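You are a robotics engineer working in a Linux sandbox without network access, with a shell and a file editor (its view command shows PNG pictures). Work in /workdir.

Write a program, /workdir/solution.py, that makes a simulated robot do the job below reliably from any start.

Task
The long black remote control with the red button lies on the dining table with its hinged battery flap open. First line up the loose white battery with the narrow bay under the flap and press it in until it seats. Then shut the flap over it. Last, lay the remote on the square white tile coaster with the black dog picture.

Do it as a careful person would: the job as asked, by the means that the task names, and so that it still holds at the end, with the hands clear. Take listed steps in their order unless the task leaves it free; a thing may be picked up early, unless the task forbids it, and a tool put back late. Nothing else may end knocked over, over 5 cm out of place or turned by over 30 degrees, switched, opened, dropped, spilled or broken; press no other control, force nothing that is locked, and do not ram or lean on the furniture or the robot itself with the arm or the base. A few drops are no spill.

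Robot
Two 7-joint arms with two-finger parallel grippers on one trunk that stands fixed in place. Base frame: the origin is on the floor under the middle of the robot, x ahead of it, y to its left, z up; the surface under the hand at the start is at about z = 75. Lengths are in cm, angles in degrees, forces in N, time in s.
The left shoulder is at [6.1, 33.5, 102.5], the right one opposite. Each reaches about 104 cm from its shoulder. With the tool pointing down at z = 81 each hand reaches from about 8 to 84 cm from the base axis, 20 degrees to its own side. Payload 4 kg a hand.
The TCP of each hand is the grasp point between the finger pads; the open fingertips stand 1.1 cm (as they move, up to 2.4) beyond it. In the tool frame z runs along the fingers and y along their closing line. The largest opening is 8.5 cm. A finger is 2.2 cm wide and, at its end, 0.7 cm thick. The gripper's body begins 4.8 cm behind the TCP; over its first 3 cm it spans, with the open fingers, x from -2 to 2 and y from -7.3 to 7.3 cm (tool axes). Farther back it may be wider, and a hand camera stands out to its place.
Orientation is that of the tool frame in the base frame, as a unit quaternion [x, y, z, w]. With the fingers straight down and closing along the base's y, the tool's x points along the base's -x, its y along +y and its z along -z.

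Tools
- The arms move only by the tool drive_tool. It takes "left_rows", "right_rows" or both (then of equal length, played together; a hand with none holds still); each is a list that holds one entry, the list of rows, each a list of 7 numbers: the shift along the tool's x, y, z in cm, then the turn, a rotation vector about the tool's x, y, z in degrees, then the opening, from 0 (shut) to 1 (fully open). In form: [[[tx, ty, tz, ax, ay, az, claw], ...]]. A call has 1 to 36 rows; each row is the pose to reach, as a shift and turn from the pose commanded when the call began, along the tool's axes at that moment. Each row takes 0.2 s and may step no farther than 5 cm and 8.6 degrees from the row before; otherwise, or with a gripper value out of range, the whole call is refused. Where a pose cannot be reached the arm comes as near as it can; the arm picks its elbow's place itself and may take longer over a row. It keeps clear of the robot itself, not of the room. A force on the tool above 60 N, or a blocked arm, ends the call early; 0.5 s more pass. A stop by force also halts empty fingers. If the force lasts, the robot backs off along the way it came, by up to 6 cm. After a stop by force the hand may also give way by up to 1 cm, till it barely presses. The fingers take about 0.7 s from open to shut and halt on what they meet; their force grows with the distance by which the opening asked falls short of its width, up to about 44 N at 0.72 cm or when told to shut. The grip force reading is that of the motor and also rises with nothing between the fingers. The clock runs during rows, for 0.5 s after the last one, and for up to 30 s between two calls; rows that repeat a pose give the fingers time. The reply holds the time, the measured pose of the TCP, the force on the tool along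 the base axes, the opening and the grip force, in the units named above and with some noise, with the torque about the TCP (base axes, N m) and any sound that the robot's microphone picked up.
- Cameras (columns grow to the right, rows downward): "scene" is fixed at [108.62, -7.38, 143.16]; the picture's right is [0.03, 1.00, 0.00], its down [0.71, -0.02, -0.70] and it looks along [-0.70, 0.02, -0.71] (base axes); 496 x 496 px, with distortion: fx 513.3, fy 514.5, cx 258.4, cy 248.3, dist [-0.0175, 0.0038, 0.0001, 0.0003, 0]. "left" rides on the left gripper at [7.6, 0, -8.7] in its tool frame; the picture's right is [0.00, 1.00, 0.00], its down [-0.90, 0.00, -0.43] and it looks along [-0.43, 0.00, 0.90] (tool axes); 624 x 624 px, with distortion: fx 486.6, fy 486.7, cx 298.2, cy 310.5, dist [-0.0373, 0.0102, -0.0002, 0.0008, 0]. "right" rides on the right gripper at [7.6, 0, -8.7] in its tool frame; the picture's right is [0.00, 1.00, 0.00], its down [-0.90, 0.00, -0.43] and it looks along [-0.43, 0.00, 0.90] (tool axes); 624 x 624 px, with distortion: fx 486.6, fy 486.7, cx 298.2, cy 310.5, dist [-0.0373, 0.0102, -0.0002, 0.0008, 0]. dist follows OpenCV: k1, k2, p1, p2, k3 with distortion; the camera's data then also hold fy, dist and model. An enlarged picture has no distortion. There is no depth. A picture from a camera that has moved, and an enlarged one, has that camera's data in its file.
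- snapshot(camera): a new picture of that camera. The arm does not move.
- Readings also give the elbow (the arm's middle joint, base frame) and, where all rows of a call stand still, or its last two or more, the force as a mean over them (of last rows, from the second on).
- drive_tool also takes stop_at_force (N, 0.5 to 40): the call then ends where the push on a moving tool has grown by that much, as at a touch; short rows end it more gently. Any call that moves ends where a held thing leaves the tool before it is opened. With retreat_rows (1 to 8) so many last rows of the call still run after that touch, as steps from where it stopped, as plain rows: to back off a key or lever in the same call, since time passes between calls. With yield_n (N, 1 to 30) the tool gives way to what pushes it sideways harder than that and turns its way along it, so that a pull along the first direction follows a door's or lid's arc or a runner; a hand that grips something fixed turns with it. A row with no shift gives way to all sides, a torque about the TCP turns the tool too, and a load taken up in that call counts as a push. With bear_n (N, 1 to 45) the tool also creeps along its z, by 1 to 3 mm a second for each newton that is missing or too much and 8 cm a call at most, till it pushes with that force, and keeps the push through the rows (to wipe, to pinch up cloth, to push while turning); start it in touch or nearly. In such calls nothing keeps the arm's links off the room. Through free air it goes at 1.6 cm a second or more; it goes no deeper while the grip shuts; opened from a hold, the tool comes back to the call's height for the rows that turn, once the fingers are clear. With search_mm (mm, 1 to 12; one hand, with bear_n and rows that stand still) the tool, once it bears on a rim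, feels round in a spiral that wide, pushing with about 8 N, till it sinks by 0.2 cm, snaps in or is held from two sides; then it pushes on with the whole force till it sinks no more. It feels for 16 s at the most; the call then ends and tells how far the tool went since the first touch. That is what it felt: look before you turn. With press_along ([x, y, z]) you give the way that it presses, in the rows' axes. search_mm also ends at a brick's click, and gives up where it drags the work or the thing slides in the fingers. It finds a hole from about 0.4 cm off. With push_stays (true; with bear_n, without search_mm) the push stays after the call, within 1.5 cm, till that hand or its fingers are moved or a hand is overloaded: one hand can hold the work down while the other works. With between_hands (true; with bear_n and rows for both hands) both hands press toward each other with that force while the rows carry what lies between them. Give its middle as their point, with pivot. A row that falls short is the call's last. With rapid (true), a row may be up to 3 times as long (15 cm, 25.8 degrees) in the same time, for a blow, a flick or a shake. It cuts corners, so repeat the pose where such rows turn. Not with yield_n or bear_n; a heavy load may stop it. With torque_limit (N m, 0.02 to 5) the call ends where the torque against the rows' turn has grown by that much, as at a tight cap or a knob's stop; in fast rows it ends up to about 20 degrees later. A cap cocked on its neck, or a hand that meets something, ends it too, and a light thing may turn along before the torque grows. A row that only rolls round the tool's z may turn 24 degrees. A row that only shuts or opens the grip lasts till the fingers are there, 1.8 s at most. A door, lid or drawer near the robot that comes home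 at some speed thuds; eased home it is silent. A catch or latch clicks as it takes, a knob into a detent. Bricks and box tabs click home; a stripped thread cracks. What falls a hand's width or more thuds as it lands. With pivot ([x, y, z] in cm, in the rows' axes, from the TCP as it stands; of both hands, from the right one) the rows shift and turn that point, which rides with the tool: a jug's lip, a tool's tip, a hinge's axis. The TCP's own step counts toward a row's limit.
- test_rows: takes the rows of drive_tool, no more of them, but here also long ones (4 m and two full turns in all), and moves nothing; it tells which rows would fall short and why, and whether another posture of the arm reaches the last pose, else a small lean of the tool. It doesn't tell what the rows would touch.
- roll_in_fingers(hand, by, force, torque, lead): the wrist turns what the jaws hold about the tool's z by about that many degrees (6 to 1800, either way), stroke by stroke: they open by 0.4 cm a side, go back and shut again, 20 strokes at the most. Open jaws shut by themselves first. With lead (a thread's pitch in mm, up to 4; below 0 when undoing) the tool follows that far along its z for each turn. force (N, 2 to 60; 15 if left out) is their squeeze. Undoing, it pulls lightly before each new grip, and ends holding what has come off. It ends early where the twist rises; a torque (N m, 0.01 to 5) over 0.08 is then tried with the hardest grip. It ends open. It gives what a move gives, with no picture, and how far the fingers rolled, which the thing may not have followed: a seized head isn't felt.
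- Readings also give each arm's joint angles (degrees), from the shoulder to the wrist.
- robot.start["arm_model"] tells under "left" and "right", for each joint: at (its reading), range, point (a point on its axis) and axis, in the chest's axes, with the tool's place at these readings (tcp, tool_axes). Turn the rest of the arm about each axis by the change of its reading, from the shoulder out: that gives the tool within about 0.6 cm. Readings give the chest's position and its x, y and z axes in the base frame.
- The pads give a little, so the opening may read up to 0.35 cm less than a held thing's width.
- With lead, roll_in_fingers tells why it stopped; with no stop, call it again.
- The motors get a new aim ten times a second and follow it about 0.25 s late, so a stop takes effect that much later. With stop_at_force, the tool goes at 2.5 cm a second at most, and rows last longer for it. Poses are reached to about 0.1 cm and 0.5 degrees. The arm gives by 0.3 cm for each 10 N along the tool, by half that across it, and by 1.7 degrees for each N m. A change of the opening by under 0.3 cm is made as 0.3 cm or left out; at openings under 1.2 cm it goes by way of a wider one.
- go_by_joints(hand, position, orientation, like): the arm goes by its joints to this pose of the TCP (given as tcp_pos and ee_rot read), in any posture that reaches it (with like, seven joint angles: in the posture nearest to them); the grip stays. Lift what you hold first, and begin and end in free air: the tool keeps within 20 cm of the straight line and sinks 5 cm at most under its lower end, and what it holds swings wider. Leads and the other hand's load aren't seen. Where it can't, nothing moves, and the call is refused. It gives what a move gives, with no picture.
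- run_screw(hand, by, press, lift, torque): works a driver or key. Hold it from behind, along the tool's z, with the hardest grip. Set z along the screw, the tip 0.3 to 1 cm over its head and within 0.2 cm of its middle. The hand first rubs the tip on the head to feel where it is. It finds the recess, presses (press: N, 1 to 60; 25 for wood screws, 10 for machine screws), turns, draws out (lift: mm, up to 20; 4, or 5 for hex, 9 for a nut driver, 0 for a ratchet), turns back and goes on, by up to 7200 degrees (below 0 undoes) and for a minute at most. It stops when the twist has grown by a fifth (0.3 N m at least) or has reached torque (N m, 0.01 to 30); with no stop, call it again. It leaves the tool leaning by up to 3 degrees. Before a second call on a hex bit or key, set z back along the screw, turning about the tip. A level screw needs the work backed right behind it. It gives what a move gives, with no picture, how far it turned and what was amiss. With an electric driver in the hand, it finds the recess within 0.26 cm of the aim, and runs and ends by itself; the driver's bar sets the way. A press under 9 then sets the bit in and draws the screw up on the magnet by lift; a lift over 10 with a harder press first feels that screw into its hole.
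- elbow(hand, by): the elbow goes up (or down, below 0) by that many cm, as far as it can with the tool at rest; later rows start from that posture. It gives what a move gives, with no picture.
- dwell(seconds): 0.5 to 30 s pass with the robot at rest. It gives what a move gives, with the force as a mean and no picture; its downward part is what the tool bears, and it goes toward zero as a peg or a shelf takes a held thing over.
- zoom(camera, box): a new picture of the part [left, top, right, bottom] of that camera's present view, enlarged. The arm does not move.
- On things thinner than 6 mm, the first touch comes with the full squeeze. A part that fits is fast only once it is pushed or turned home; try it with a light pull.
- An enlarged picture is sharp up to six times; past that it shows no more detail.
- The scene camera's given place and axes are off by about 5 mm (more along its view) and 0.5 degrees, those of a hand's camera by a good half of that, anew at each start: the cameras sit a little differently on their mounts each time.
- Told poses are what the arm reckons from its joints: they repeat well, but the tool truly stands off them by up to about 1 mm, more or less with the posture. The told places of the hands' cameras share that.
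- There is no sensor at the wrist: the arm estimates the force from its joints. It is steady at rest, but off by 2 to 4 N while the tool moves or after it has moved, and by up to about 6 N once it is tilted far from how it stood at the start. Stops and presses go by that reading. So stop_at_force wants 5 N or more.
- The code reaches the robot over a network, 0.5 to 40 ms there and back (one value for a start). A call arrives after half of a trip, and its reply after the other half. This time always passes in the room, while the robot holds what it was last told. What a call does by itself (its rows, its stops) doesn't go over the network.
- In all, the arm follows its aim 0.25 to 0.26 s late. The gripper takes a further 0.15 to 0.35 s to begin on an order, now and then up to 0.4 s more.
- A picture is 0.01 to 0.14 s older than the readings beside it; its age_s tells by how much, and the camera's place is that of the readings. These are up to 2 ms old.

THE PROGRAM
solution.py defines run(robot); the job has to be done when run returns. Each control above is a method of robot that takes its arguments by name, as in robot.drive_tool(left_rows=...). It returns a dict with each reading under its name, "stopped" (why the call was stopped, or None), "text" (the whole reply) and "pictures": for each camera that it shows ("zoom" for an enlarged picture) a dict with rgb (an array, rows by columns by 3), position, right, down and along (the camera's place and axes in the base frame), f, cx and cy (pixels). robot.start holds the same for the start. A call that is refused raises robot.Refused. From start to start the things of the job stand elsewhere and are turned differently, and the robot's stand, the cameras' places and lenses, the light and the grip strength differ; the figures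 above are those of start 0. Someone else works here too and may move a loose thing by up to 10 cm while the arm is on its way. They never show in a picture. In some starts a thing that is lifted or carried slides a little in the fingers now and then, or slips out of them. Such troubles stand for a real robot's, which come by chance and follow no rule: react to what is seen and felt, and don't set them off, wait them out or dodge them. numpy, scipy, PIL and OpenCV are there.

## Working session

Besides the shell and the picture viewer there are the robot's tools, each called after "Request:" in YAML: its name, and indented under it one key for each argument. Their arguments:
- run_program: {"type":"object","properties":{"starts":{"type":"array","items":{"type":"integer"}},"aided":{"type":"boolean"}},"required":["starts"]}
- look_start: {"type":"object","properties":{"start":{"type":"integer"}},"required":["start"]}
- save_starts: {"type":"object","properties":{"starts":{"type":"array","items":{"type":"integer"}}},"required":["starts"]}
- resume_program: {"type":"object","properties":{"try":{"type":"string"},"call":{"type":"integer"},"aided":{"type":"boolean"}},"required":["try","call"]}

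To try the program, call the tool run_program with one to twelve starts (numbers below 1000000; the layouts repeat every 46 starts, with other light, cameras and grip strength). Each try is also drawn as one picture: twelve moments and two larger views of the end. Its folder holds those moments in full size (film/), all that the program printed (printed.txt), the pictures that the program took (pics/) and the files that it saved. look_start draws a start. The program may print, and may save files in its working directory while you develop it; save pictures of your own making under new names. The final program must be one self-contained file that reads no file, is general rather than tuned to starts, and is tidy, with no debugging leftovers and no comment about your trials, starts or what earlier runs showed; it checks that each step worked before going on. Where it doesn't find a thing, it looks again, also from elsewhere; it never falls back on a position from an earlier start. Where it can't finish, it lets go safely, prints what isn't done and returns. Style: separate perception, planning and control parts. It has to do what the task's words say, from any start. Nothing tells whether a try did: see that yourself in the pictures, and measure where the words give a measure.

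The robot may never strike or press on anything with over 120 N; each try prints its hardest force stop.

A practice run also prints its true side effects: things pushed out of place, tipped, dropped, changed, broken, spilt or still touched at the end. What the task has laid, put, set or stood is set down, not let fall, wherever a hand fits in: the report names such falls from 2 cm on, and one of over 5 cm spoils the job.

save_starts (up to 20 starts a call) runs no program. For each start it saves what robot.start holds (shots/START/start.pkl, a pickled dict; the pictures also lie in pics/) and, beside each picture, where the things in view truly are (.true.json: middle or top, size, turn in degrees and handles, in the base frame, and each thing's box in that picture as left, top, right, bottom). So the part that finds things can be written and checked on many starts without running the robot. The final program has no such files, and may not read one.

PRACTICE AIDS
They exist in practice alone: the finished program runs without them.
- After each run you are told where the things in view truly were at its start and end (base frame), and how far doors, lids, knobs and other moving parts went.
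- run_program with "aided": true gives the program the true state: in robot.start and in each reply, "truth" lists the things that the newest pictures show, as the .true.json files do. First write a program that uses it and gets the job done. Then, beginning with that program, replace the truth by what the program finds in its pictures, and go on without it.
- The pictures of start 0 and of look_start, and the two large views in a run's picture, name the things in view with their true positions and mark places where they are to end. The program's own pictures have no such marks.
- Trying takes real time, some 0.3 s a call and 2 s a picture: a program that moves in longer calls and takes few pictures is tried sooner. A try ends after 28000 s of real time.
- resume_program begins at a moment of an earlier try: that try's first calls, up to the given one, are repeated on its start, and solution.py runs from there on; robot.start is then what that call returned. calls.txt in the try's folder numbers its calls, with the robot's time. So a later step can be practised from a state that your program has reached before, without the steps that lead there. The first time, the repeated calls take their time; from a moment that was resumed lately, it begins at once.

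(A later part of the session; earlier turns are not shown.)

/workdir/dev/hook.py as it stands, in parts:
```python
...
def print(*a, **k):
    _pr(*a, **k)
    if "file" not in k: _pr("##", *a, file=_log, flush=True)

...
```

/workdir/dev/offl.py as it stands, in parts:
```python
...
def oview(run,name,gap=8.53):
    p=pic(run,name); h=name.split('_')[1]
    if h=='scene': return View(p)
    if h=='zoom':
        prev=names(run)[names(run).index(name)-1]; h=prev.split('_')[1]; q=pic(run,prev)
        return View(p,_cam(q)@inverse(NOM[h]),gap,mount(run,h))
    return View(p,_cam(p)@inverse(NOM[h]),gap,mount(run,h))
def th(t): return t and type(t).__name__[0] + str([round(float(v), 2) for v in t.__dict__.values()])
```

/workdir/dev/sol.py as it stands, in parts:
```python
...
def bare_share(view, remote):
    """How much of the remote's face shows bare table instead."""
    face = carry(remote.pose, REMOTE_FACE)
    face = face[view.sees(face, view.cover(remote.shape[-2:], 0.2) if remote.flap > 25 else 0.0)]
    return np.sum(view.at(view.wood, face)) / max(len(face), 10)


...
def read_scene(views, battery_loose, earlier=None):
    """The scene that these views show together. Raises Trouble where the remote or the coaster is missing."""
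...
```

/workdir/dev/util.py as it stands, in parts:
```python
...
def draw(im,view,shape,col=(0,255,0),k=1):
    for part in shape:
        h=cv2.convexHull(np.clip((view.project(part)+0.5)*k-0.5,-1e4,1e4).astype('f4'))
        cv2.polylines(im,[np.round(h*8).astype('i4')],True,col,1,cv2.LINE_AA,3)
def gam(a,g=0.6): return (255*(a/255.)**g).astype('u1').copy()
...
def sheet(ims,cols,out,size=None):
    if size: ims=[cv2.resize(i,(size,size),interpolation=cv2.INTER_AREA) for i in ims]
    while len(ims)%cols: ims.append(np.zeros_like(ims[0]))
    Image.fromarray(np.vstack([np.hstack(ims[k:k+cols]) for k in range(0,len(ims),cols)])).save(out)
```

Request:
run_program:
  starts: [134,135,136,137,138,139,140,141,142,143,144,145]

```text
start 134: the program ran to its end; ended at 482 s after 224 calls; force stops 0; side effects: none; picture: runs/040_start134/film.png
truly, at the start (base frame, cm): remote control middle [79.8, 0.8, 76.0], turned 133.0 degrees; remote control battery flap middle [81.9, 2.8, 80.2], turned to 118.0 degrees (shut 0.0, open 125.0); tile coaster middle [61.9, -11.3, 75.4], turned 22.0 degrees; battery middle [73.1, 20.0, 75.7], turned 180.0 degrees; remote control power button middle [75.2, -3.4, 77.2], slid to -0.0 (shut 0.0, open 0.2); remote control channel up button middle [77.9, 1.6, 77.2], slid to -0.0 (shut 0.0, open 0.2)
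truly, at the end (base frame, cm): remote control middle [61.8, -11.4, 76.8], turned 150.0 degrees; remote control battery flap middle [65.4, -5.2, 77.6], turned to -0.0 degrees (shut 0.0, open 125.0); tile coaster middle [61.9, -11.3, 75.4], turned 22.0 degrees; remote control power button middle [58.7, -16.8, 78.0], slid to -0.0 (shut 0.0, open 0.2); remote control channel down button middle [62.9, -13.0, 78.0], slid to -0.0 (shut 0.0, open 0.2); remote control channel up button middle [59.8, -11.2, 78.0], slid to -0.0 (shut 0.0, open 0.2); battery middle [65.0, -5.9, 76.9], turned 149.0 degrees
truly, parts that move: remote control battery flap turns from 0 (shut) to 125 (open) degrees: 118 at the start, -0 to 119 on the way, -0 at the end; remote control power button slides from 0 (shut) to 2 (open) mm: -0 at the start, -0 to -0 on the way, -0 at the end; remote control channel up button slides from 0 (shut) to 2 (open) mm: -0 at the start, -0 to -0 on the way, -0 at the end; remote control channel down button slides from 0 (shut) to 2 (open) mm: -0 at the start, -0 to -0 on the way, -0 at the end; front charger bay slides from 0 (shut) to 0 (open) mm: -0 at the start, -0 to -0 on the way, -0 at the end; back charger bay slides from 0 (shut) to 0 (open) mm: -0 at the start, -0 to -0 on the way, -0 at the end; lighter switch slides from 0 (shut) to 10 (open) mm: 0 at the start, 0 to 0 on the way, 0 at the end; battery tester test button slides from 0 (shut) to 2 (open) mm: -0 at the start, -0 to -0 on the way, -0 at the end
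Moving the remote control with the right hand.
Putting the battery into the bay with the left hand.
Trouble: the remote control is not where it was.
Putting the battery into the bay with the left hand.
Trouble: the remote control is not where it was.
Moving the remote control with the right hand.
Putting the battery into the bay with the left hand.
Shutting the flap with the left hand.
Laying the remote control on the coaster with the right hand.
Done: the battery is seated, the flap is shut and the remote control lies on the coaster.

start 135: the program ran to its end; ended at 359 s after 165 calls; force stops 0; side effects: none; picture: runs/040_start135/film.png
truly, at the start (base frame, cm): remote control middle [82.5, 1.3, 76.0], turned -47.0 degrees; remote control battery flap middle [80.4, -0.6, 80.2], turned to 118.0 degrees (shut 0.0, open 125.0); tile coaster middle [56.1, -22.7, 75.4], turned -136.0 degrees; battery middle [68.1, 25.0, 75.7], turned -180.0 degrees; candle lid middle [90.0, -15.0, 85.2], turned -180.0 degrees; remote control channel down button middle [81.9, 3.2, 77.2], slid to -0.0 (shut 0.0, open 0.2); remote control channel up button middle [84.4, 0.6, 77.2], slid to -0.0 (shut 0.0, open 0.2); jar candle middle [90.0, -15.0, 80.0], turned -180.0 degrees
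truly, at the end (base frame, cm): remote control middle [56.1, -22.7, 76.8], turned -160.0 degrees; remote control battery flap middle [53.7, -16.0, 77.6], turned to -0.0 degrees (shut 0.0, open 125.0); tile coaster middle [56.1, -22.7, 75.4], turned -136.0 degrees; remote control power button middle [58.2, -28.6, 78.0], slid to -0.0 (shut 0.0, open 0.2); remote control channel up button middle [54.7, -24.1, 78.0], slid to -0.0 (shut 0.0, open 0.2); remote control channel down button middle [58.1, -22.9, 78.0], slid to -0.0 (shut 0.0, open 0.2); battery middle [54.0, -16.7, 76.9], turned -160.0 degrees; front charger bay middle [88.8, 26.7, 78.6], slid to -0.0 (shut 0.0, open 0.0)
truly, parts that move: remote control battery flap turns from 0 (shut) to 125 (open) degrees: 118 at the start, -0 to 121.8 on the way, -0 at the end; remote control channel down button slides from 0 (shut) to 2 (open) mm: -0 at the start, -0 to -0 on the way, -0 at the end; remote control channel up button slides from 0 (shut) to 2 (open) mm: -0 at the start, -0 to -0 on the way, -0 at the end; front charger bay slides from 0 (shut) to 0 (open) mm: -0 at the start, -0 to -0 on the way, -0 at the end; back charger bay slides from 0 (shut) to 0 (open) mm: -0 at the start, -0 to -0 on the way, -0 at the end; lighter switch slides from 0 (shut) to 10 (open) mm: 0 at the start, 0 to 0 on the way, 0 at the end; remote control power button slides from 0 (shut) to 2 (open) mm: -0 at the start, -0 to -0 on the way, -0 at the end
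Moving the remote control with the right hand.
Putting the battery into the bay with the left hand.
Trouble: the thing slipped out of the fingers.
Putting the battery into the bay with the left hand.
Shutting the flap with the right hand.
Laying the remote control on the coaster with the right hand.
Done: the battery is seated, the flap is shut and the remote control lies on the coaster.

start 136: the program ran to its end; ended at 296 s after 132 calls; force stops 0; side effects: none; picture: runs/040_start136/film.png
truly, at the start (base frame, cm): remote control middle [76.1, 4.9, 76.0], turned 117.0 degrees; remote control battery flap middle [78.7, 6.2, 80.2], turned to 118.0 degrees (shut 0.0, open 125.0); tile coaster middle [59.4, -22.4, 75.4], turned -180.0 degrees; battery middle [68.1, 20.0, 75.7], turned 180.0 degrees; remote control power button middle [70.6, 2.1, 77.2], slid to -0.0 (shut 0.0, open 0.2); remote control channel up button middle [74.6, 6.1, 77.2], slid to -0.0 (shut 0.0, open 0.2); remote control channel down button middle [76.2, 2.9, 77.2], slid to -0.0 (shut 0.0, open 0.2); candle lid middle [90.0, -20.0, 85.2], turned 180.0 degrees
truly, at the end (base frame, cm): remote control middle [59.4, -22.4, 76.8], turned 160.0 degrees; remote control battery flap middle [61.9, -15.8, 77.6], turned to -0.0 degrees (shut 0.0, open 125.0); tile coaster middle [59.4, -22.4, 75.4], turned -180.0 degrees; remote control power button middle [57.3, -28.3, 78.0], slid to -0.0 (shut 0.0, open 0.2); remote control channel down button middle [60.8, -23.9, 78.0], slid to -0.0 (shut 0.0, open 0.2); remote control channel up button middle [57.4, -22.6, 78.0], slid to -0.0 (shut 0.0, open 0.2); battery middle [61.7, -16.5, 76.9], turned 159.0 degrees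; battery tester test button middle [79.6, 58.0, 77.2], slid to -0.0 (shut 0.0, open 0.2); candle lid middle [90.0, -20.0, 85.2], turned 180.0 degrees; battery tester middle [83.0, 58.0, 76.6], turned -90.0 degrees
truly, parts that move: remote control battery flap turns from 0 (shut) to 125 (open) degrees: 118 at the start, -0 to 118.1 on the way, -0 at the end; remote control power button slides from 0 (shut) to 2 (open) mm: -0 at the start, -0 to -0 on the way, -0 at the end; remote control channel up button slides from 0 (shut) to 2 (open) mm: -0 at the start, -0 to -0 on the way, -0 at the end; remote control channel down button slides from 0 (shut) to 2 (open) mm: -0 at the start, -0 to -0 on the way, -0 at the end; battery tester test button slides from 0 (shut) to 2 (open) mm: -0 at the start, -0 to -0 on the way, -0 at the end; front charger bay slides from 0 (shut) to 0 (open) mm: -0 at the start, -0 to -0 on the way, -0 at the end; back charger bay slides from 0 (shut) to 0 (open) mm: -0 at the start, -0 to -0 on the way, -0 at the end; lighter switch slides from 0 (shut) to 10 (open) mm: 0 at the start, 0 to 0 on the way, 0 at the end
Moving the remote control with the right hand.
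Putting the battery into the bay with the left hand.
Shutting the flap with the left hand.
Laying the remote control on the coaster with the right hand.
Done: the battery is seated, the flap is shut and the remote control lies on the coaster.

start 137: the program ran to its end; ended at 309 s after 137 calls; force stops 0; side effects: none; picture: runs/040_start137/film.png
truly, at the start (base frame, cm): remote control middle [62.1, -8.9, 76.0], turned 116.0 degrees; remote control battery flap middle [64.7, -7.7, 80.2], turned to 118.0 degrees (shut 0.0, open 125.0); tile coaster middle [58.1, -33.4, 75.4], turned 49.0 degrees; remote control power button middle [56.5, -11.7, 77.2], slid to -0.0 (shut 0.0, open 0.2); remote control channel down button middle [62.1, -10.9, 77.2], slid to -0.0 (shut 0.0, open 0.2); battery middle [68.1, 20.0, 75.7], turned 180.0 degrees; remote control channel up button middle [60.6, -7.7, 77.2], slid to -0.0 (shut 0.0, open 0.2); jar candle middle [90.0, -20.0, 80.0], turned 180.0 degrees; back charger bay middle [88.8, 17.5, 78.6], slid to -0.0 (shut 0.0, open 0.0); front charger bay middle [88.8, 21.7, 78.6], slid to -0.0 (shut 0.0, open 0.0); battery charger middle [88.0, 19.2, 76.5], turned -180.0 degrees
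truly, at the end (base frame, cm): remote control middle [58.4, -33.4, 76.8], turned 170.0 degrees; remote control battery flap middle [59.6, -26.4, 77.6], turned to -0.0 degrees (shut 0.0, open 125.0); tile coaster middle [58.1, -33.4, 75.4], turned 49.0 degrees; remote control power button middle [57.3, -39.5, 78.0], slid to -0.0 (shut 0.0, open 0.2); remote control channel up button middle [56.5, -33.9, 78.0], slid to -0.0 (shut 0.0, open 0.2); remote control channel down button middle [60.0, -34.5, 78.0], slid to -0.0 (shut 0.0, open 0.2); battery middle [59.5, -27.1, 76.9], turned 170.0 degrees; battery tester test button middle [79.6, 58.0, 77.2], slid to -0.0 (shut 0.0, open 0.2); candle lid middle [90.0, -20.0, 85.2], turned 180.0 degrees
truly, parts that move: remote control battery flap turns from 0 (shut) to 125 (open) degrees: 118 at the start, -0 to 124.2 on the way, -0 at the end; remote control power button slides from 0 (shut) to 2 (open) mm: -0 at the start, -0 to -0 on the way, -0 at the end; remote control channel down button slides from 0 (shut) to 2 (open) mm: -0 at the start, -0 to -0 on the way, -0 at the end; remote control channel up button slides from 0 (shut) to 2 (open) mm: -0 at the start, -0 to -0 on the way, -0 at the end; back charger bay slides from 0 (shut) to 0 (open) mm: -0 at the start, -0 to -0 on the way, -0 at the end; front charger bay slides from 0 (shut) to 0 (open) mm: -0 at the start, -0 to -0 on the way, -0 at the end; battery tester test button slides from 0 (shut) to 2 (open) mm: -0 at the start, -0 to -0 on the way, -0 at the end; lighter switch slides from 0 (shut) to 10 (open) mm: 0 at the start, 0 to 0 on the way, 0 at the end
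Moving the remote control with the right hand.
Putting the battery into the bay with the left hand.
Shutting the flap with the left hand.
Laying the remote control on the coaster with the right hand.
Done: the battery is seated, the flap is shut and the remote control lies on the coaster.

start 138: the program ran to its end; ended at 359 s after 146 calls; force stops 0; side effects: none; picture: runs/040_start138/film.png
truly, at the start (base frame, cm): remote control middle [63.8, -4.0, 76.0], turned 32.0 degrees; remote control battery flap middle [65.3, -6.5, 80.2], turned to 118.0 degrees (shut 0.0, open 125.0); tile coaster middle [58.0, -29.5, 75.4], turned -166.0 degrees; remote control power button middle [60.5, 1.3, 77.2], slid to -0.0 (shut 0.0, open 0.2); battery middle [68.1, 15.0, 75.7], turned 180.0 degrees; remote control channel up button middle [64.9, -2.4, 77.2], slid to -0.0 (shut 0.0, open 0.2); remote control channel down button middle [61.9, -4.3, 77.2], slid to -0.0 (shut 0.0, open 0.2); front charger bay middle [88.8, 16.7, 78.6], slid to -0.0 (shut 0.0, open 0.0); back charger bay middle [88.8, 12.5, 78.6], slid to -0.0 (shut 0.0, open 0.0); battery charger middle [88.0, 14.2, 76.5], turned -180.0 degrees
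truly, at the end (base frame, cm): remote control middle [57.9, -29.5, 76.8], turned 180.0 degrees; remote control battery flap middle [57.9, -22.4, 77.6], turned to -0.0 degrees (shut 0.0, open 125.0); tile coaster middle [58.0, -29.5, 75.4], turned -166.0 degrees; remote control power button middle [57.8, -35.8, 78.0], slid to -0.0 (shut 0.0, open 0.2); remote control channel up button middle [56.1, -30.4, 78.0], slid to -0.0 (shut 0.0, open 0.2); remote control channel down button middle [59.7, -30.4, 78.0], slid to -0.0 (shut 0.0, open 0.2); battery middle [58.0, -23.2, 76.9], turned 179.0 degrees; candle lid middle [90.0, -25.0, 85.2], turned 180.0 degrees; battery tester middle [83.0, 53.0, 76.6], turned -90.0 degrees
truly, parts that move: remote control battery flap turns from 0 (shut) to 125 (open) degrees: 118 at the start, -0 to 119.6 on the way, -0 at the end; remote control power button slides from 0 (shut) to 2 (open) mm: -0 at the start, -0 to -0 on the way, -0 at the end; remote control channel up button slides from 0 (shut) to 2 (open) mm: -0 at the start, -0 to -0 on the way, -0 at the end; remote control channel down button slides from 0 (shut) to 2 (open) mm: -0 at the start, -0 to -0 on the way, -0 at the end; front charger bay slides from 0 (shut) to 0 (open) mm: -0 at the start, -0 to -0 on the way, -0 at the end; back charger bay slides from 0 (shut) to 0 (open) mm: -0 at the start, -0 to -0 on the way, -0 at the end; battery tester test button slides from 0 (shut) to 2 (open) mm: -0 at the start, -0 to -0 on the way, -0 at the end; lighter switch slides from 0 (shut) to 10 (open) mm: 0 at the start, 0 to 0 on the way, 0 at the end
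Moving the remote control with the right hand.
Putting the battery into the bay with the left hand.
Shutting the flap with the right hand.
Laying the remote control on the coaster with the right hand.
Done: the battery is seated, the flap is shut and the remote control lies on the coaster.

start 139: the program ran to its end; ended at 366 s after 148 calls; force stops 0; side effects: none; picture: runs/040_start139/film.png
truly, at the start (base frame, cm): remote control middle [83.0, 5.9, 76.0], turned 62.0 degrees; remote control battery flap middle [85.5, 4.6, 80.2], turned to 118.0 degrees (shut 0.0, open 125.0); tile coaster middle [59.2, 0.5, 75.4], turned -178.0 degrees; battery middle [68.1, 25.0, 75.7], turned 180.0 degrees; candle lid middle [90.0, -15.0, 85.2], turned 180.0 degrees; remote control power button middle [77.5, 8.9, 77.2], slid to -0.0 (shut 0.0, open 0.2); remote control channel down button middle [81.4, 4.8, 77.2], slid to -0.0 (shut 0.0, open 0.2); jar candle middle [90.0, -15.0, 80.0], turned 180.0 degrees; remote control channel up button middle [83.1, 7.9, 77.2], slid to -0.0 (shut 0.0, open 0.2)
truly, at the end (base frame, cm): remote control middle [59.1, 0.5, 76.8], turned 180.0 degrees; remote control battery flap middle [59.1, 7.6, 77.6], turned to -0.0 degrees (shut 0.0, open 125.0); tile coaster middle [59.2, 0.5, 75.4], turned -178.0 degrees; remote control power button middle [59.1, -5.8, 78.0], slid to -0.0 (shut 0.0, open 0.2); battery middle [59.2, 6.8, 76.9], turned 179.0 degrees; front charger bay middle [88.8, 26.7, 78.6], slid to -0.0 (shut 0.0, open 0.0)
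truly, parts that move: remote control battery flap turns from 0 (shut) to 125 (open) degrees: 118 at the start, -0 to 123.3 on the way, -0 at the end; remote control power button slides from 0 (shut) to 2 (open) mm: -0 at the start, -0 to -0 on the way, -0 at the end; remote control channel down button slides from 0 (shut) to 2 (open) mm: -0 at the start, -0 to -0 on the way, -0 at the end; remote control channel up button slides from 0 (shut) to 2 (open) mm: -0 at the start, -0 to -0 on the way, -0 at the end; front charger bay slides from 0 (shut) to 0 (open) mm: -0 at the start, -0 to -0 on the way, -0 at the end; back charger bay slides from 0 (shut) to 0 (open) mm: -0 at the start, -0 to -0 on the way, -0 at the end; lighter switch slides from 0 (shut) to 10 (open) mm: 0 at the start, 0 to 0 on the way, 0 at the end
Moving the remote control with the left hand.
Putting the battery into the bay with the left hand.
Shutting the flap with the left hand.
Laying the remote control on the coaster with the left hand.
Done: the battery is seated, the flap is shut and the remote control lies on the coaster.

start 140: the program ran to its end; ended at 367 s after 168 calls; force stops 0; side effects: none; picture: runs/040_start140/film.png
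truly, at the start (base frame, cm): remote control middle [85.6, 8.0, 76.0], turned -72.0 degrees; remote control battery flap middle [82.8, 7.1, 80.2], turned to 118.0 degrees (shut 0.0, open 125.0); tile coaster middle [57.8, 3.2, 75.4], turned 127.0 degrees; battery middle [68.1, 25.0, 75.7], turned 180.0 degrees
truly, at the end (base frame, cm): remote control middle [57.7, 3.2, 76.8], turned -160.0 degrees; remote control battery flap middle [55.3, 9.9, 77.6], turned to -0.0 degrees (shut 0.0, open 125.0); tile coaster middle [57.8, 3.2, 75.4], turned 127.0 degrees; battery middle [55.6, 9.2, 76.9], turned -160.0 degrees; remote control channel down button middle [59.7, 3.0, 78.0], slid to -0.0 (shut 0.0, open 0.2); remote control power button middle [59.8, -2.7, 78.0], slid to -0.0 (shut 0.0, open 0.2); front charger bay middle [88.8, 26.7, 78.6], slid to -0.0 (shut 0.0, open 0.0); remote control channel up button middle [56.3, 1.8, 78.0], slid to -0.0 (shut 0.0, open 0.2)
truly, parts that move: remote control battery flap turns from 0 (shut) to 125 (open) degrees: 118 at the start, -0 to 122.4 on the way, -0 at the end; front charger bay slides from 0 (shut) to 0 (open) mm: -0 at the start, -0 to -0 on the way, -0 at the end; back charger bay slides from 0 (shut) to 0 (open) mm: -0 at the start, -0 to -0 on the way, -0 at the end; remote control channel down button slides from 0 (shut) to 2 (open) mm: -0 at the start, -0 to -0 on the way, -0 at the end; lighter switch slides from 0 (shut) to 10 (open) mm: 0 at the start, 0 to 0 on the way, 0 at the end; remote control channel up button slides from 0 (shut) to 2 (open) mm: -0 at the start, -0 to -0 on the way, -0 at the end; remote control power button slides from 0 (shut) to 2 (open) mm: -0 at the start, -0 to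 -0 on the way, -0 at the end
Moving the remote control with the left hand.
Putting the battery into the bay with the left hand.
Trouble: the thing slipped out of the fingers.
Putting the battery into the bay with the left hand.
Shutting the flap with the right hand.
Laying the remote control on the coaster with the right hand.
Done: the battery is seated, the flap is shut and the remote control lies on the coaster.

start 141: the program ran to its end; ended at 364 s after 168 calls; force stops 0; side effects: none; picture: runs/040_start141/film.png
truly, at the start (base frame, cm): remote control middle [91.6, -1.7, 76.0], turned -150.0 degrees; remote control battery flap middle [90.1, 0.8, 80.2], turned to 118.0 degrees (shut 0.0, open 125.0); tile coaster middle [60.5, -34.4, 75.4], turned 86.0 degrees; battery middle [73.1, 20.0, 75.7], turned 180.0 degrees
truly, at the end (base frame, cm): remote control middle [60.6, -34.4, 76.8], turned -160.0 degrees; remote control battery flap middle [58.2, -27.7, 77.6], turned to -0.0 degrees (shut 0.0, open 125.0); tile coaster middle [60.5, -34.4, 75.4], turned 86.0 degrees; remote control channel up button middle [59.2, -35.8, 78.0], slid to -0.0 (shut 0.0, open 0.2); remote control power button middle [62.8, -40.2, 78.0], slid to -0.0 (shut 0.0, open 0.2); remote control channel down button middle [62.6, -34.6, 78.0], slid to -0.0 (shut 0.0, open 0.2); battery middle [58.5, -28.4, 76.9], turned -160.0 degrees
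truly, parts that move: remote control battery flap turns from 0 (shut) to 125 (open) degrees: 118 at the start, -0 to 121.8 on the way, -0 at the end; front charger bay slides from 0 (shut) to 0 (open) mm: -0 at the start, -0 to -0 on the way, -0 at the end; back charger bay slides from 0 (shut) to 0 (open) mm: -0 at the start, -0 to -0 on the way, -0 at the end; lighter switch slides from 0 (shut) to 10 (open) mm: 0 at the start, 0 to 0 on the way, 0 at the end; remote control channel up button slides from 0 (shut) to 2 (open) mm: -0 at the start, -0 to -0 on the way, -0 at the end; remote control channel down button slides from 0 (shut) to 2 (open) mm: -0 at the start, -0 to -0 on the way, -0 at the end; remote control power button slides from 0 (shut) to 2 (open) mm: -0 at the start, -0 to -0 on the way, -0 at the end; battery tester test button slides from 0 (shut) to 2 (open) mm: -0 at the start, -0 to -0 on the way, -0 at the end
Moving the remote control with the right hand.
Putting the battery into the bay with the left hand.
Trouble: the thing slipped out of the fingers.
Putting the battery into the bay with the left hand.
Shutting the flap with the right hand.
Laying the remote control on the coaster with the right hand.
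Done: the battery is seated, the flap is shut and the remote control lies on the coaster.

start 142: the program ran to its end; ended at 343 s after 154 calls; force stops 0; side effects: none; picture: runs/040_start142/film.png
truly, at the start (base frame, cm): remote control middle [76.7, -9.3, 76.0], turned -35.0 degrees; remote control battery flap middle [75.0, -11.7, 80.2], turned to 118.0 degrees (shut 0.0, open 125.0); tile coaster middle [59.7, -18.3, 75.4], turned 110.0 degrees; battery middle [68.1, 15.0, 75.7], turned 180.0 degrees; remote control channel down button middle [75.7, -7.6, 77.2], slid to -0.0 (shut 0.0, open 0.2)
truly, at the end (base frame, cm): remote control middle [59.3, -17.9, 76.8], turned -160.0 degrees; remote control battery flap middle [56.9, -11.3, 77.6], turned to -0.0 degrees (shut 0.0, open 125.0); tile coaster middle [59.7, -18.3, 75.4], turned 110.0 degrees; remote control power button middle [61.5, -23.8, 78.0], slid to -0.0 (shut 0.0, open 0.2); remote control channel up button middle [57.9, -19.3, 78.0], slid to -0.0 (shut 0.0, open 0.2); remote control channel down button middle [61.3, -18.1, 78.0], slid to -0.0 (shut 0.0, open 0.2); battery middle [57.2, -11.9, 76.9], turned -160.0 degrees; candle lid middle [90.0, -25.0, 85.2], turned 180.0 degrees; battery tester middle [83.0, 53.0, 76.6], turned -90.0 degrees
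truly, parts that move: remote control battery flap turns from 0 (shut) to 125 (open) degrees: 118 at the start, -0 to 125 on the way, -0 at the end; remote control channel down button slides from 0 (shut) to 2 (open) mm: -0 at the start, -0 to -0 on the way, -0 at the end; remote control channel up button slides from 0 (shut) to 2 (open) mm: -0 at the start, -0 to -0 on the way, -0 at the end; battery tester test button slides from 0 (shut) to 2 (open) mm: -0 at the start, -0 to -0 on the way, -0 at the end; front charger bay slides from 0 (shut) to 0 (open) mm: -0 at the start, -0 to -0 on the way, -0 at the end; back charger bay slides from 0 (shut) to 0 (open) mm: -0 at the start, -0 to -0 on the way, -0 at the end; remote control power button slides from 0 (shut) to 2 (open) mm: -0 at the start, -0 to -0 on the way, -0 at the end; lighter switch slides from 0 (shut) to 10 (open) mm: 0 at the start, 0 to 0 on the way, 0 at the end
Moving the remote control with the right hand.
Putting the battery into the bay with the left hand.
Shutting the flap with the right hand.
Laying the remote control on the coaster with the right hand.
Trouble: the thing slipped out of the fingers.
Laying the remote control on the coaster with the left hand.
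Done: the battery is seated, the flap is shut and the remote control lies on the coaster.

start 143: the program ran to its end; ended at 328 s after 138 calls; force stops 0; side effects: none; picture: runs/040_start143/film.png
truly, at the start (base frame, cm): remote control middle [86.3, -4.2, 76.0], turned 141.0 degrees; remote control battery flap middle [88.1, -2.0, 80.2], turned to 118.0 degrees (shut 0.0, open 125.0); tile coaster middle [59.3, -4.2, 75.4], turned -156.0 degrees; battery middle [68.1, 20.0, 75.7], turned 180.0 degrees; remote control power button middle [82.3, -9.1, 77.2], slid to -0.0 (shut 0.0, open 0.2); candle lid middle [90.0, -20.0, 85.2], turned 180.0 degrees; remote control channel up button middle [84.3, -3.8, 77.2], slid to -0.0 (shut 0.0, open 0.2); remote control channel down button middle [87.1, -6.0, 77.2], slid to -0.0 (shut 0.0, open 0.2); jar candle middle [90.0, -20.0, 80.0], turned 180.0 degrees
truly, at the end (base frame, cm): remote control middle [59.4, -4.3, 76.8], turned -180.0 degrees; remote control battery flap middle [59.3, 2.8, 77.6], turned to -0.0 degrees (shut 0.0, open 125.0); tile coaster middle [59.3, -4.2, 75.4], turned -156.0 degrees; remote control power button middle [59.4, -10.6, 78.0], slid to -0.0 (shut 0.0, open 0.2); remote control channel up button middle [57.6, -5.2, 78.0], slid to -0.0 (shut 0.0, open 0.2); remote control channel down button middle [61.2, -5.2, 78.0], slid to -0.0 (shut 0.0, open 0.2); candle lid middle [90.0, -20.0, 85.2], turned 180.0 degrees; battery tester middle [83.0, 58.0, 76.6], turned -90.0 degrees
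truly, parts that move: remote control battery flap turns from 0 (shut) to 125 (open) degrees: 118 at the start, -0 to 124.9 on the way, -0 at the end; remote control power button slides from 0 (shut) to 2 (open) mm: -0 at the start, -0 to -0 on the way, -0 at the end; remote control channel up button slides from 0 (shut) to 2 (open) mm: -0 at the start, -0 to -0 on the way, -0 at the end; remote control channel down button slides from 0 (shut) to 2 (open) mm: -0 at the start, -0 to -0 on the way, -0 at the end; front charger bay slides from 0 (shut) to 0 (open) mm: -0 at the start, -0 to -0 on the way, -0 at the end; back charger bay slides from 0 (shut) to 0 (open) mm: -0 at the start, -0 to -0 on the way, -0 at the end; lighter switch slides from 0 (shut) to 10 (open) mm: 0 at the start, 0 to 0 on the way, 0 at the end
Moving the remote control with the right hand.
Putting the battery into the bay with the left hand.
Shutting the flap with the right hand.
Laying the remote control on the coaster with the right hand.
Done: the battery is seated, the flap is shut and the remote control lies on the coaster.

start 144: the program ran to its end; ended at 357 s after 146 calls; force stops 0; side effects: none; picture: runs/040_start144/film.png
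truly, at the start (base frame, cm): remote control middle [66.2, 7.9, 76.0], turned -91.0 degrees; remote control battery flap middle [63.3, 7.9, 80.2], turned to 118.0 degrees (shut 0.0, open 125.0); tile coaster middle [66.8, -8.6, 75.4], turned 133.0 degrees; battery middle [68.1, 20.0, 75.7], turned 180.0 degrees; remote control channel down button middle [67.0, 9.7, 77.2], slid to -0.0 (shut 0.0, open 0.2); remote control channel up button middle [67.0, 6.1, 77.2], slid to -0.0 (shut 0.0, open 0.2); remote control power button middle [72.4, 7.8, 77.2], slid to -0.0 (shut 0.0, open 0.2); candle snuffer middle [90.8, 36.0, 76.6], turned -90.0 degrees; front charger bay middle [88.8, 21.7, 78.6], slid to -0.0 (shut 0.0, open 0.0); candle lid middle [90.0, -20.0, 85.2], turned 180.0 degrees; arc lighter middle [93.3, 30.0, 75.7], turned -90.0 degrees; battery charger middle [88.0, 19.2, 76.5], turned -180.0 degrees; lighter switch middle [91.2, 30.0, 76.7], slid to 0.0 (shut 0.0, open 1.0); back charger bay middle [88.8, 17.5, 78.6], slid to -0.0 (shut 0.0, open 0.0); battery tester middle [83.0, 58.0, 76.6], turned -90.0 degrees; jar candle middle [90.0, -20.0, 80.0], turned 180.0 degrees
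truly, at the end (base frame, cm): remote control middle [66.6, -8.6, 76.8], turned 149.0 degrees; remote control battery flap middle [70.3, -2.5, 77.6], turned to -0.0 degrees (shut 0.0, open 125.0); tile coaster middle [66.8, -8.6, 75.4], turned 133.0 degrees; remote control power button middle [63.4, -14.0, 78.0], slid to -0.0 (shut 0.0, open 0.2); remote control channel down button middle [67.8, -10.3, 78.0], slid to -0.0 (shut 0.0, open 0.2); remote control channel up button middle [64.7, -8.4, 78.0], slid to -0.0 (shut 0.0, open 0.2); candle lid middle [90.0, -20.0, 85.2], turned 180.0 degrees
truly, parts that move: remote control battery flap turns from 0 (shut) to 125 (open) degrees: 118 at the start, -0 to 119.7 on the way, -0 at the end; remote control channel down button slides from 0 (shut) to 2 (open) mm: -0 at the start, -0 to -0 on the way, -0 at the end; remote control channel up button slides from 0 (shut) to 2 (open) mm: -0 at the start, -0 to -0 on the way, -0 at the end; remote control power button slides from 0 (shut) to 2 (open) mm: -0 at the start, -0 to -0 on the way, -0 at the end; front charger bay slides from 0 (shut) to 0 (open) mm: -0 at the start, -0 to -0 on the way, -0 at the end; lighter switch slides from 0 (shut) to 10 (open) mm: 0 at the start, 0 to 0 on the way, 0 at the end; back charger bay slides from 0 (shut) to 0 (open) mm: -0 at the start, -0 to -0 on the way, -0 at the end
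Moving the remote control with the left hand.
Putting the battery into the bay with the left hand.
Shutting the flap with the left hand.
Laying the remote control on the coaster with the right hand.
Done: the battery is seated, the flap is shut and the remote control lies on the coaster.

start 145: the program ran to its end; ended at 427 s after 175 calls; force stops 0; side effects: none; picture: runs/040_start145/film.png
truly, at the start (base frame, cm): remote control middle [71.9, -0.8, 76.0], turned 27.0 degrees; remote control battery flap middle [73.2, -3.3, 80.2], turned to 118.0 degrees (shut 0.0, open 125.0); tile coaster middle [56.8, -28.9, 75.4], turned 18.0 degrees; battery middle [68.1, 15.0, 75.7], turned 180.0 degrees; remote control power button middle [69.1, 4.8, 77.2], slid to -0.0 (shut 0.0, open 0.2); remote control channel down button middle [69.9, -0.8, 77.2], slid to -0.0 (shut 0.0, open 0.2); remote control channel up button middle [73.1, 0.8, 77.2], slid to -0.0 (shut 0.0, open 0.2); front charger bay middle [88.8, 16.7, 78.6], slid to -0.0 (shut 0.0, open 0.0); battery charger middle [88.0, 14.2, 76.5], turned -180.0 degrees; back charger bay middle [88.8, 12.5, 78.6], slid to -0.0 (shut 0.0, open 0.0); arc lighter middle [93.3, 25.0, 75.7], turned -90.0 degrees; candle snuffer middle [90.8, 31.0, 76.6], turned -90.0 degrees; lighter switch middle [91.2, 25.0, 76.7], slid to 0.0 (shut 0.0, open 1.0); battery tester middle [83.0, 53.0, 76.6], turned -90.0 degrees
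truly, at the end (base frame, cm): remote control middle [57.0, -28.8, 76.8], turned -180.0 degrees; remote control battery flap middle [56.9, -21.7, 77.6], turned to -0.0 degrees (shut 0.0, open 125.0); tile coaster middle [56.8, -28.9, 75.4], turned 18.0 degrees; remote control power button middle [57.0, -35.1, 78.0], slid to -0.0 (shut 0.0, open 0.2); remote control channel up button middle [55.2, -29.7, 78.0], slid to -0.0 (shut 0.0, open 0.2); remote control channel down button middle [58.8, -29.7, 78.0], slid to -0.0 (shut 0.0, open 0.2); battery middle [57.0, -22.5, 76.9], turned 180.0 degrees; battery tester test button middle [79.6, 53.0, 77.2], slid to -0.0 (shut 0.0, open 0.2); candle lid middle [90.0, -25.0, 85.2], turned 180.0 degrees; battery tester middle [83.0, 53.0, 76.6], turned -90.0 degrees
truly, parts that move: remote control battery flap turns from 0 (shut) to 125 (open) degrees: 118 at the start, -0 to 121.9 on the way, -0 at the end; remote control power button slides from 0 (shut) to 2 (open) mm: -0 at the start, -0 to -0 on the way, -0 at the end; remote control channel down button slides from 0 (shut) to 2 (open) mm: -0 at the start, -0 to -0 on the way, -0 at the end; remote control channel up button slides from 0 (shut) to 2 (open) mm: -0 at the start, -0 to -0 on the way, -0 at the end; front charger bay slides from 0 (shut) to 0 (open) mm: -0 at the start, -0 to -0 on the way, -0 at the end; back charger bay slides from 0 (shut) to 0 (open) mm: -0 at the start, -0 to -0 on the way, -0 at the end; lighter switch slides from 0 (shut) to 10 (open) mm: 0 at the start, 0 to 0 on the way, 0 at the end; battery tester test button slides from 0 (shut) to 2 (open) mm: -0 at the start, -0 to -0 on the way, -0 at the end
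Moving the remote control with the left hand.
Trouble: the thing slipped out of the fingers.
Moving the remote control with the right hand.
Putting the battery into the bay with the left hand.
Shutting the flap with the right hand.
Laying the remote control on the coaster with the right hand.
Done: the battery is seated, the flap is shut and the remote control lies on the coaster.
```

```bash
cd /workdir && cat dev/offl.py; cut -c1-170 runs/040_start134/calls.txt | sed -n 40,125p; ls runs/040_start134/pics | head -150 | tr '\n' ' '
```

```text
from util import *
def _cam(p):
    C=np.eye(4); R=np.array([p['right'],p['down'],p['along']],float).T; U,_,V=np.linalg.svd(R); C[:3,:3]=U@V; C[:3,3]=p['position']; return C
_d=start(0); NOM={h:inverse(tool_of(_d,h))@_cam(_d['pictures'][h]) for h in HANDS}
def pic(run,name):
    p=json.load(open(f'runs/{run}/pics/{name}.json')); p['rgb']=np.array(Image.open(f'runs/{run}/pics/{name}.png').convert('RGB')); return p
_M={}
def mount(run,h):
    if (run,h) not in _M:
        p=pic(run,'000_'+h); _M[run,h]=camera_mount(View(p,_cam(p)@inverse(NOM[h]),8.5))
    return _M[run,h]
def names(run): return sorted((x.split('/')[-1][:-4] for x in glob.glob(f'runs/{run}/pics/*.png')),key=lambda n:int(n.split('_')[0]))
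def oview(run,name,gap=8.53):
    p=pic(run,name); h=name.split('_')[1]
    if h=='scene': return View(p)
    if h=='zoom':
        prev=names(run)[names(run).index(name)-1]; h=prev.split('_')[1]; q=pic(run,prev)
        return View(p,_cam(q)@inverse(NOM[h]),gap,mount(run,h))
    return View(p,_cam(p)@inverse(NOM[h]),gap,mount(run,h))
def th(t): return t and type(t).__name__[0] + str([round(float(v), 2) for v in t.__dict__.values()])
40 98.0 s drive_tool
41 98.0 s snapshot
42 103.4 s drive_tool
43 104.9 s drive_tool
44 105.0 s snapshot
45 110.3 s drive_tool
46 111.9 s drive_tool
47 111.9 s snapshot
48 111.9 s snapshot
49 117.5 s test_rows
50 123.4 s drive_tool
51 125.0 s drive_tool
52 125.0 s snapshot
53 127.2 s drive_tool
54 127.2 s snapshot
55 129.8 s drive_tool
56 131.3 s drive_tool
57 133.3 s drive_tool
58 134.4 s drive_tool
59 135.8 s drive_tool
60 135.8 s snapshot
61 135.9 s snapshot
62 137.6 s drive_tool
63 139.0 s drive_tool
64 141.1 s drive_tool
65 143.1 s drive_tool
66 144.6 s drive_tool
67 147.4 s drive_tool
68 147.4 s snapshot
69 152.8 s drive_tool
70 154.3 s drive_tool
71 154.3 s snapshot
72 159.7 s drive_tool
73 161.3 s drive_tool
74 161.3 s snapshot
75 166.7 s drive_tool
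76 168.0 s drive_tool
77 168.0 s snapshot
78 168.1 s snapshot
79 174.1 s test_rows
80 180.1 s drive_tool
81 181.6 s drive_tool
82 181.7 s snapshot
83 183.8 s drive_tool
84 183.9 s snapshot
85 186.4 s drive_tool
86 188.0 s drive_tool
87 190.2 s drive_tool
88 191.4 s drive_tool
89 192.7 s drive_tool
90 192.8 s snapshot
91 192.8 s snapshot
92 194.5 s drive_tool
93 195.9 s drive_tool
94 198.0 s drive_tool
95 200.2 s drive_tool
96 201.7 s drive_tool
97 204.5 s drive_tool
98 204.5 s snapshot
99 206.9 s drive_tool
100 206.9 s snapshot
101 209.7 s drive_tool
102 209.7 s snapshot
103 214.9 s drive_tool
104 214.9 s snapshot
105 220.3 s drive_tool
106 221.8 s drive_tool
107 221.8 s snapshot
108 224.2 s drive_tool
109 224.2 s snapshot
110 227.0 s drive_tool
111 227.0 s snapshot
112 232.2 s drive_tool
113 232.2 s snapshot
114 232.3 s snapshot
115 241.7 s test_rows
116 247.1 s drive_tool
117 251.0 s drive_tool
118 251.0 s snapshot
119 253.0 s drive_tool
120 253.1 s snapshot
121 256.3 s drive_tool
122 257.6 s drive_tool
123 260.8 s drive_tool
124 265.8 s drive_tool
125 267.1 s drive_tool
000_left.json 000_left.png 000_right.json 000_right.png 000_scene.json 000_scene.png 004_left.json 004_left.png 008_left.json 008_left.png 012_right.json 012_right.png 016_right.json 016_right.png 017_scene.json 017_scene.png 023_left.json 023_left.png 024_zoom.json 024_zoom.png 035_right.json 035_right.png 037_right.json 037_right.png 052_right.json 052_right.png 056_right.json 056_right.png 060_left.json 060_left.png 064_left.json 064_left.png 065_scene.json 065_scene.png 070_left.json 070_left.png 072_left.json 072_left.png 079_right.json 079_right.png 080_scene.json 080_scene.png 088_left.json 088_left.png 092_left.json 092_left.png 096_right.json 096_right.png 099_right.json 099_right.png 100_scene.json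 100_scene.png 105_left.json 105_left.png 107_left.json 107_left.png 114_right.json 114_right.png 115_scene.json 115_scene.png 123_left.json 123_left.png 125_left.json 125_left.png 127_left.json 127_left.png 129_left.json 129_left.png 133_right.json 133_right.png 135_right.json 135_right.png 137_right.json 137_right.png 140_right.json 140_right.png 141_scene.json 141_scene.png 146_right.json 146_right.png 148_right.json 148_right.png 160_right.json 160_right.png 163_right.json 163_right.png 166_left.json 166_left.png 170_left.json 170_left.png 171_scene.json 171_scene.png 175_left.json 175_left.png 177_left.json 177_left.png 184_right.json 184_right.png 185_scene.json 185_scene.png 187_left.json 187_left.png 189_left.json 189_left.png 199_left.json 199_left.png 202_left.json 202_left.png 206_right.json 206_right.png 209_right.json 209_right.png 210_scene.json 210_scene.png 213_left.json 213_left.png 223_left.json 223_left.png 226_left.json 226_left.png 230_right.json 230_right.png 233_right.json 233_right.png 234_scene.json 234_scene.png 238_right.json 238_right.png 240_right.json 240_right.png 251_right.json 251_right.png 254_right.json 254_right.png 258_left.json 258_left.png 261_left.json 261_left.png 262_scene.json 262_scene.png 
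```

View /workdir/runs/040_start134/film.png

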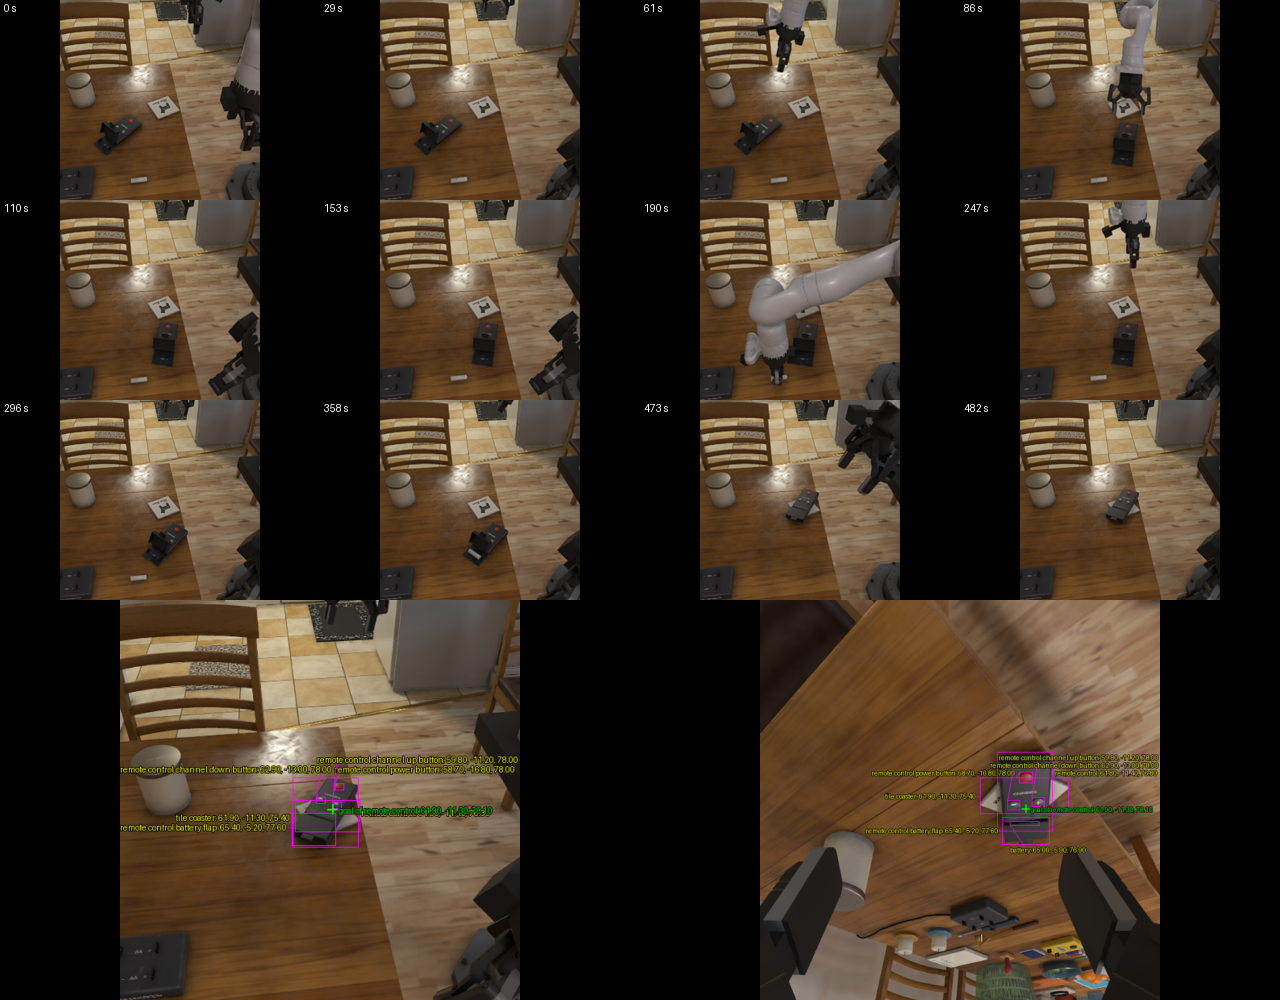

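```bash
cd /workdir && cat > dev/t_h.py <<'EOF'
from offl import *
run='040_start134'
vs=[oview(run,n) for n in ('052_right','056_right','060_left','064_left','065_scene')]
sc=read_scene(vs,True); R=sc.remote; print(th(R))
ims=[]
for n in ('065_scene','079_right','080_scene','114_right','115_scene','185_scene'):
    v=oview(run,n); print(n,round(bare_share(v,R),2),np.round(v.table_tint,2))
    im=gam(v.rgb); draw(im,v,R.shape); ims.append(im)
    if n in ('079_right','080_scene'):
        w=im.copy(); w[v.wood>0]=(0,120,255); ims.append(w)
sheet(ims,4,'/tmp/a.png',440)
EOF
PYTHONPATH=dev:$PYTHONPATH python3 dev/t_h.py
```

```text
R[62.74, 7.14, 164.61, 0.0, 0.0, 0.0, 117.26]
065_scene 0.32 [0.8  0.37]
079_right 0.0 [0.91 0.39]
080_scene 0.32 [0.8  0.37]
114_right 0.0 [0.9  0.39]
115_scene 0.32 [0.8  0.37]
185_scene 0.38 [0.8  0.37]
```

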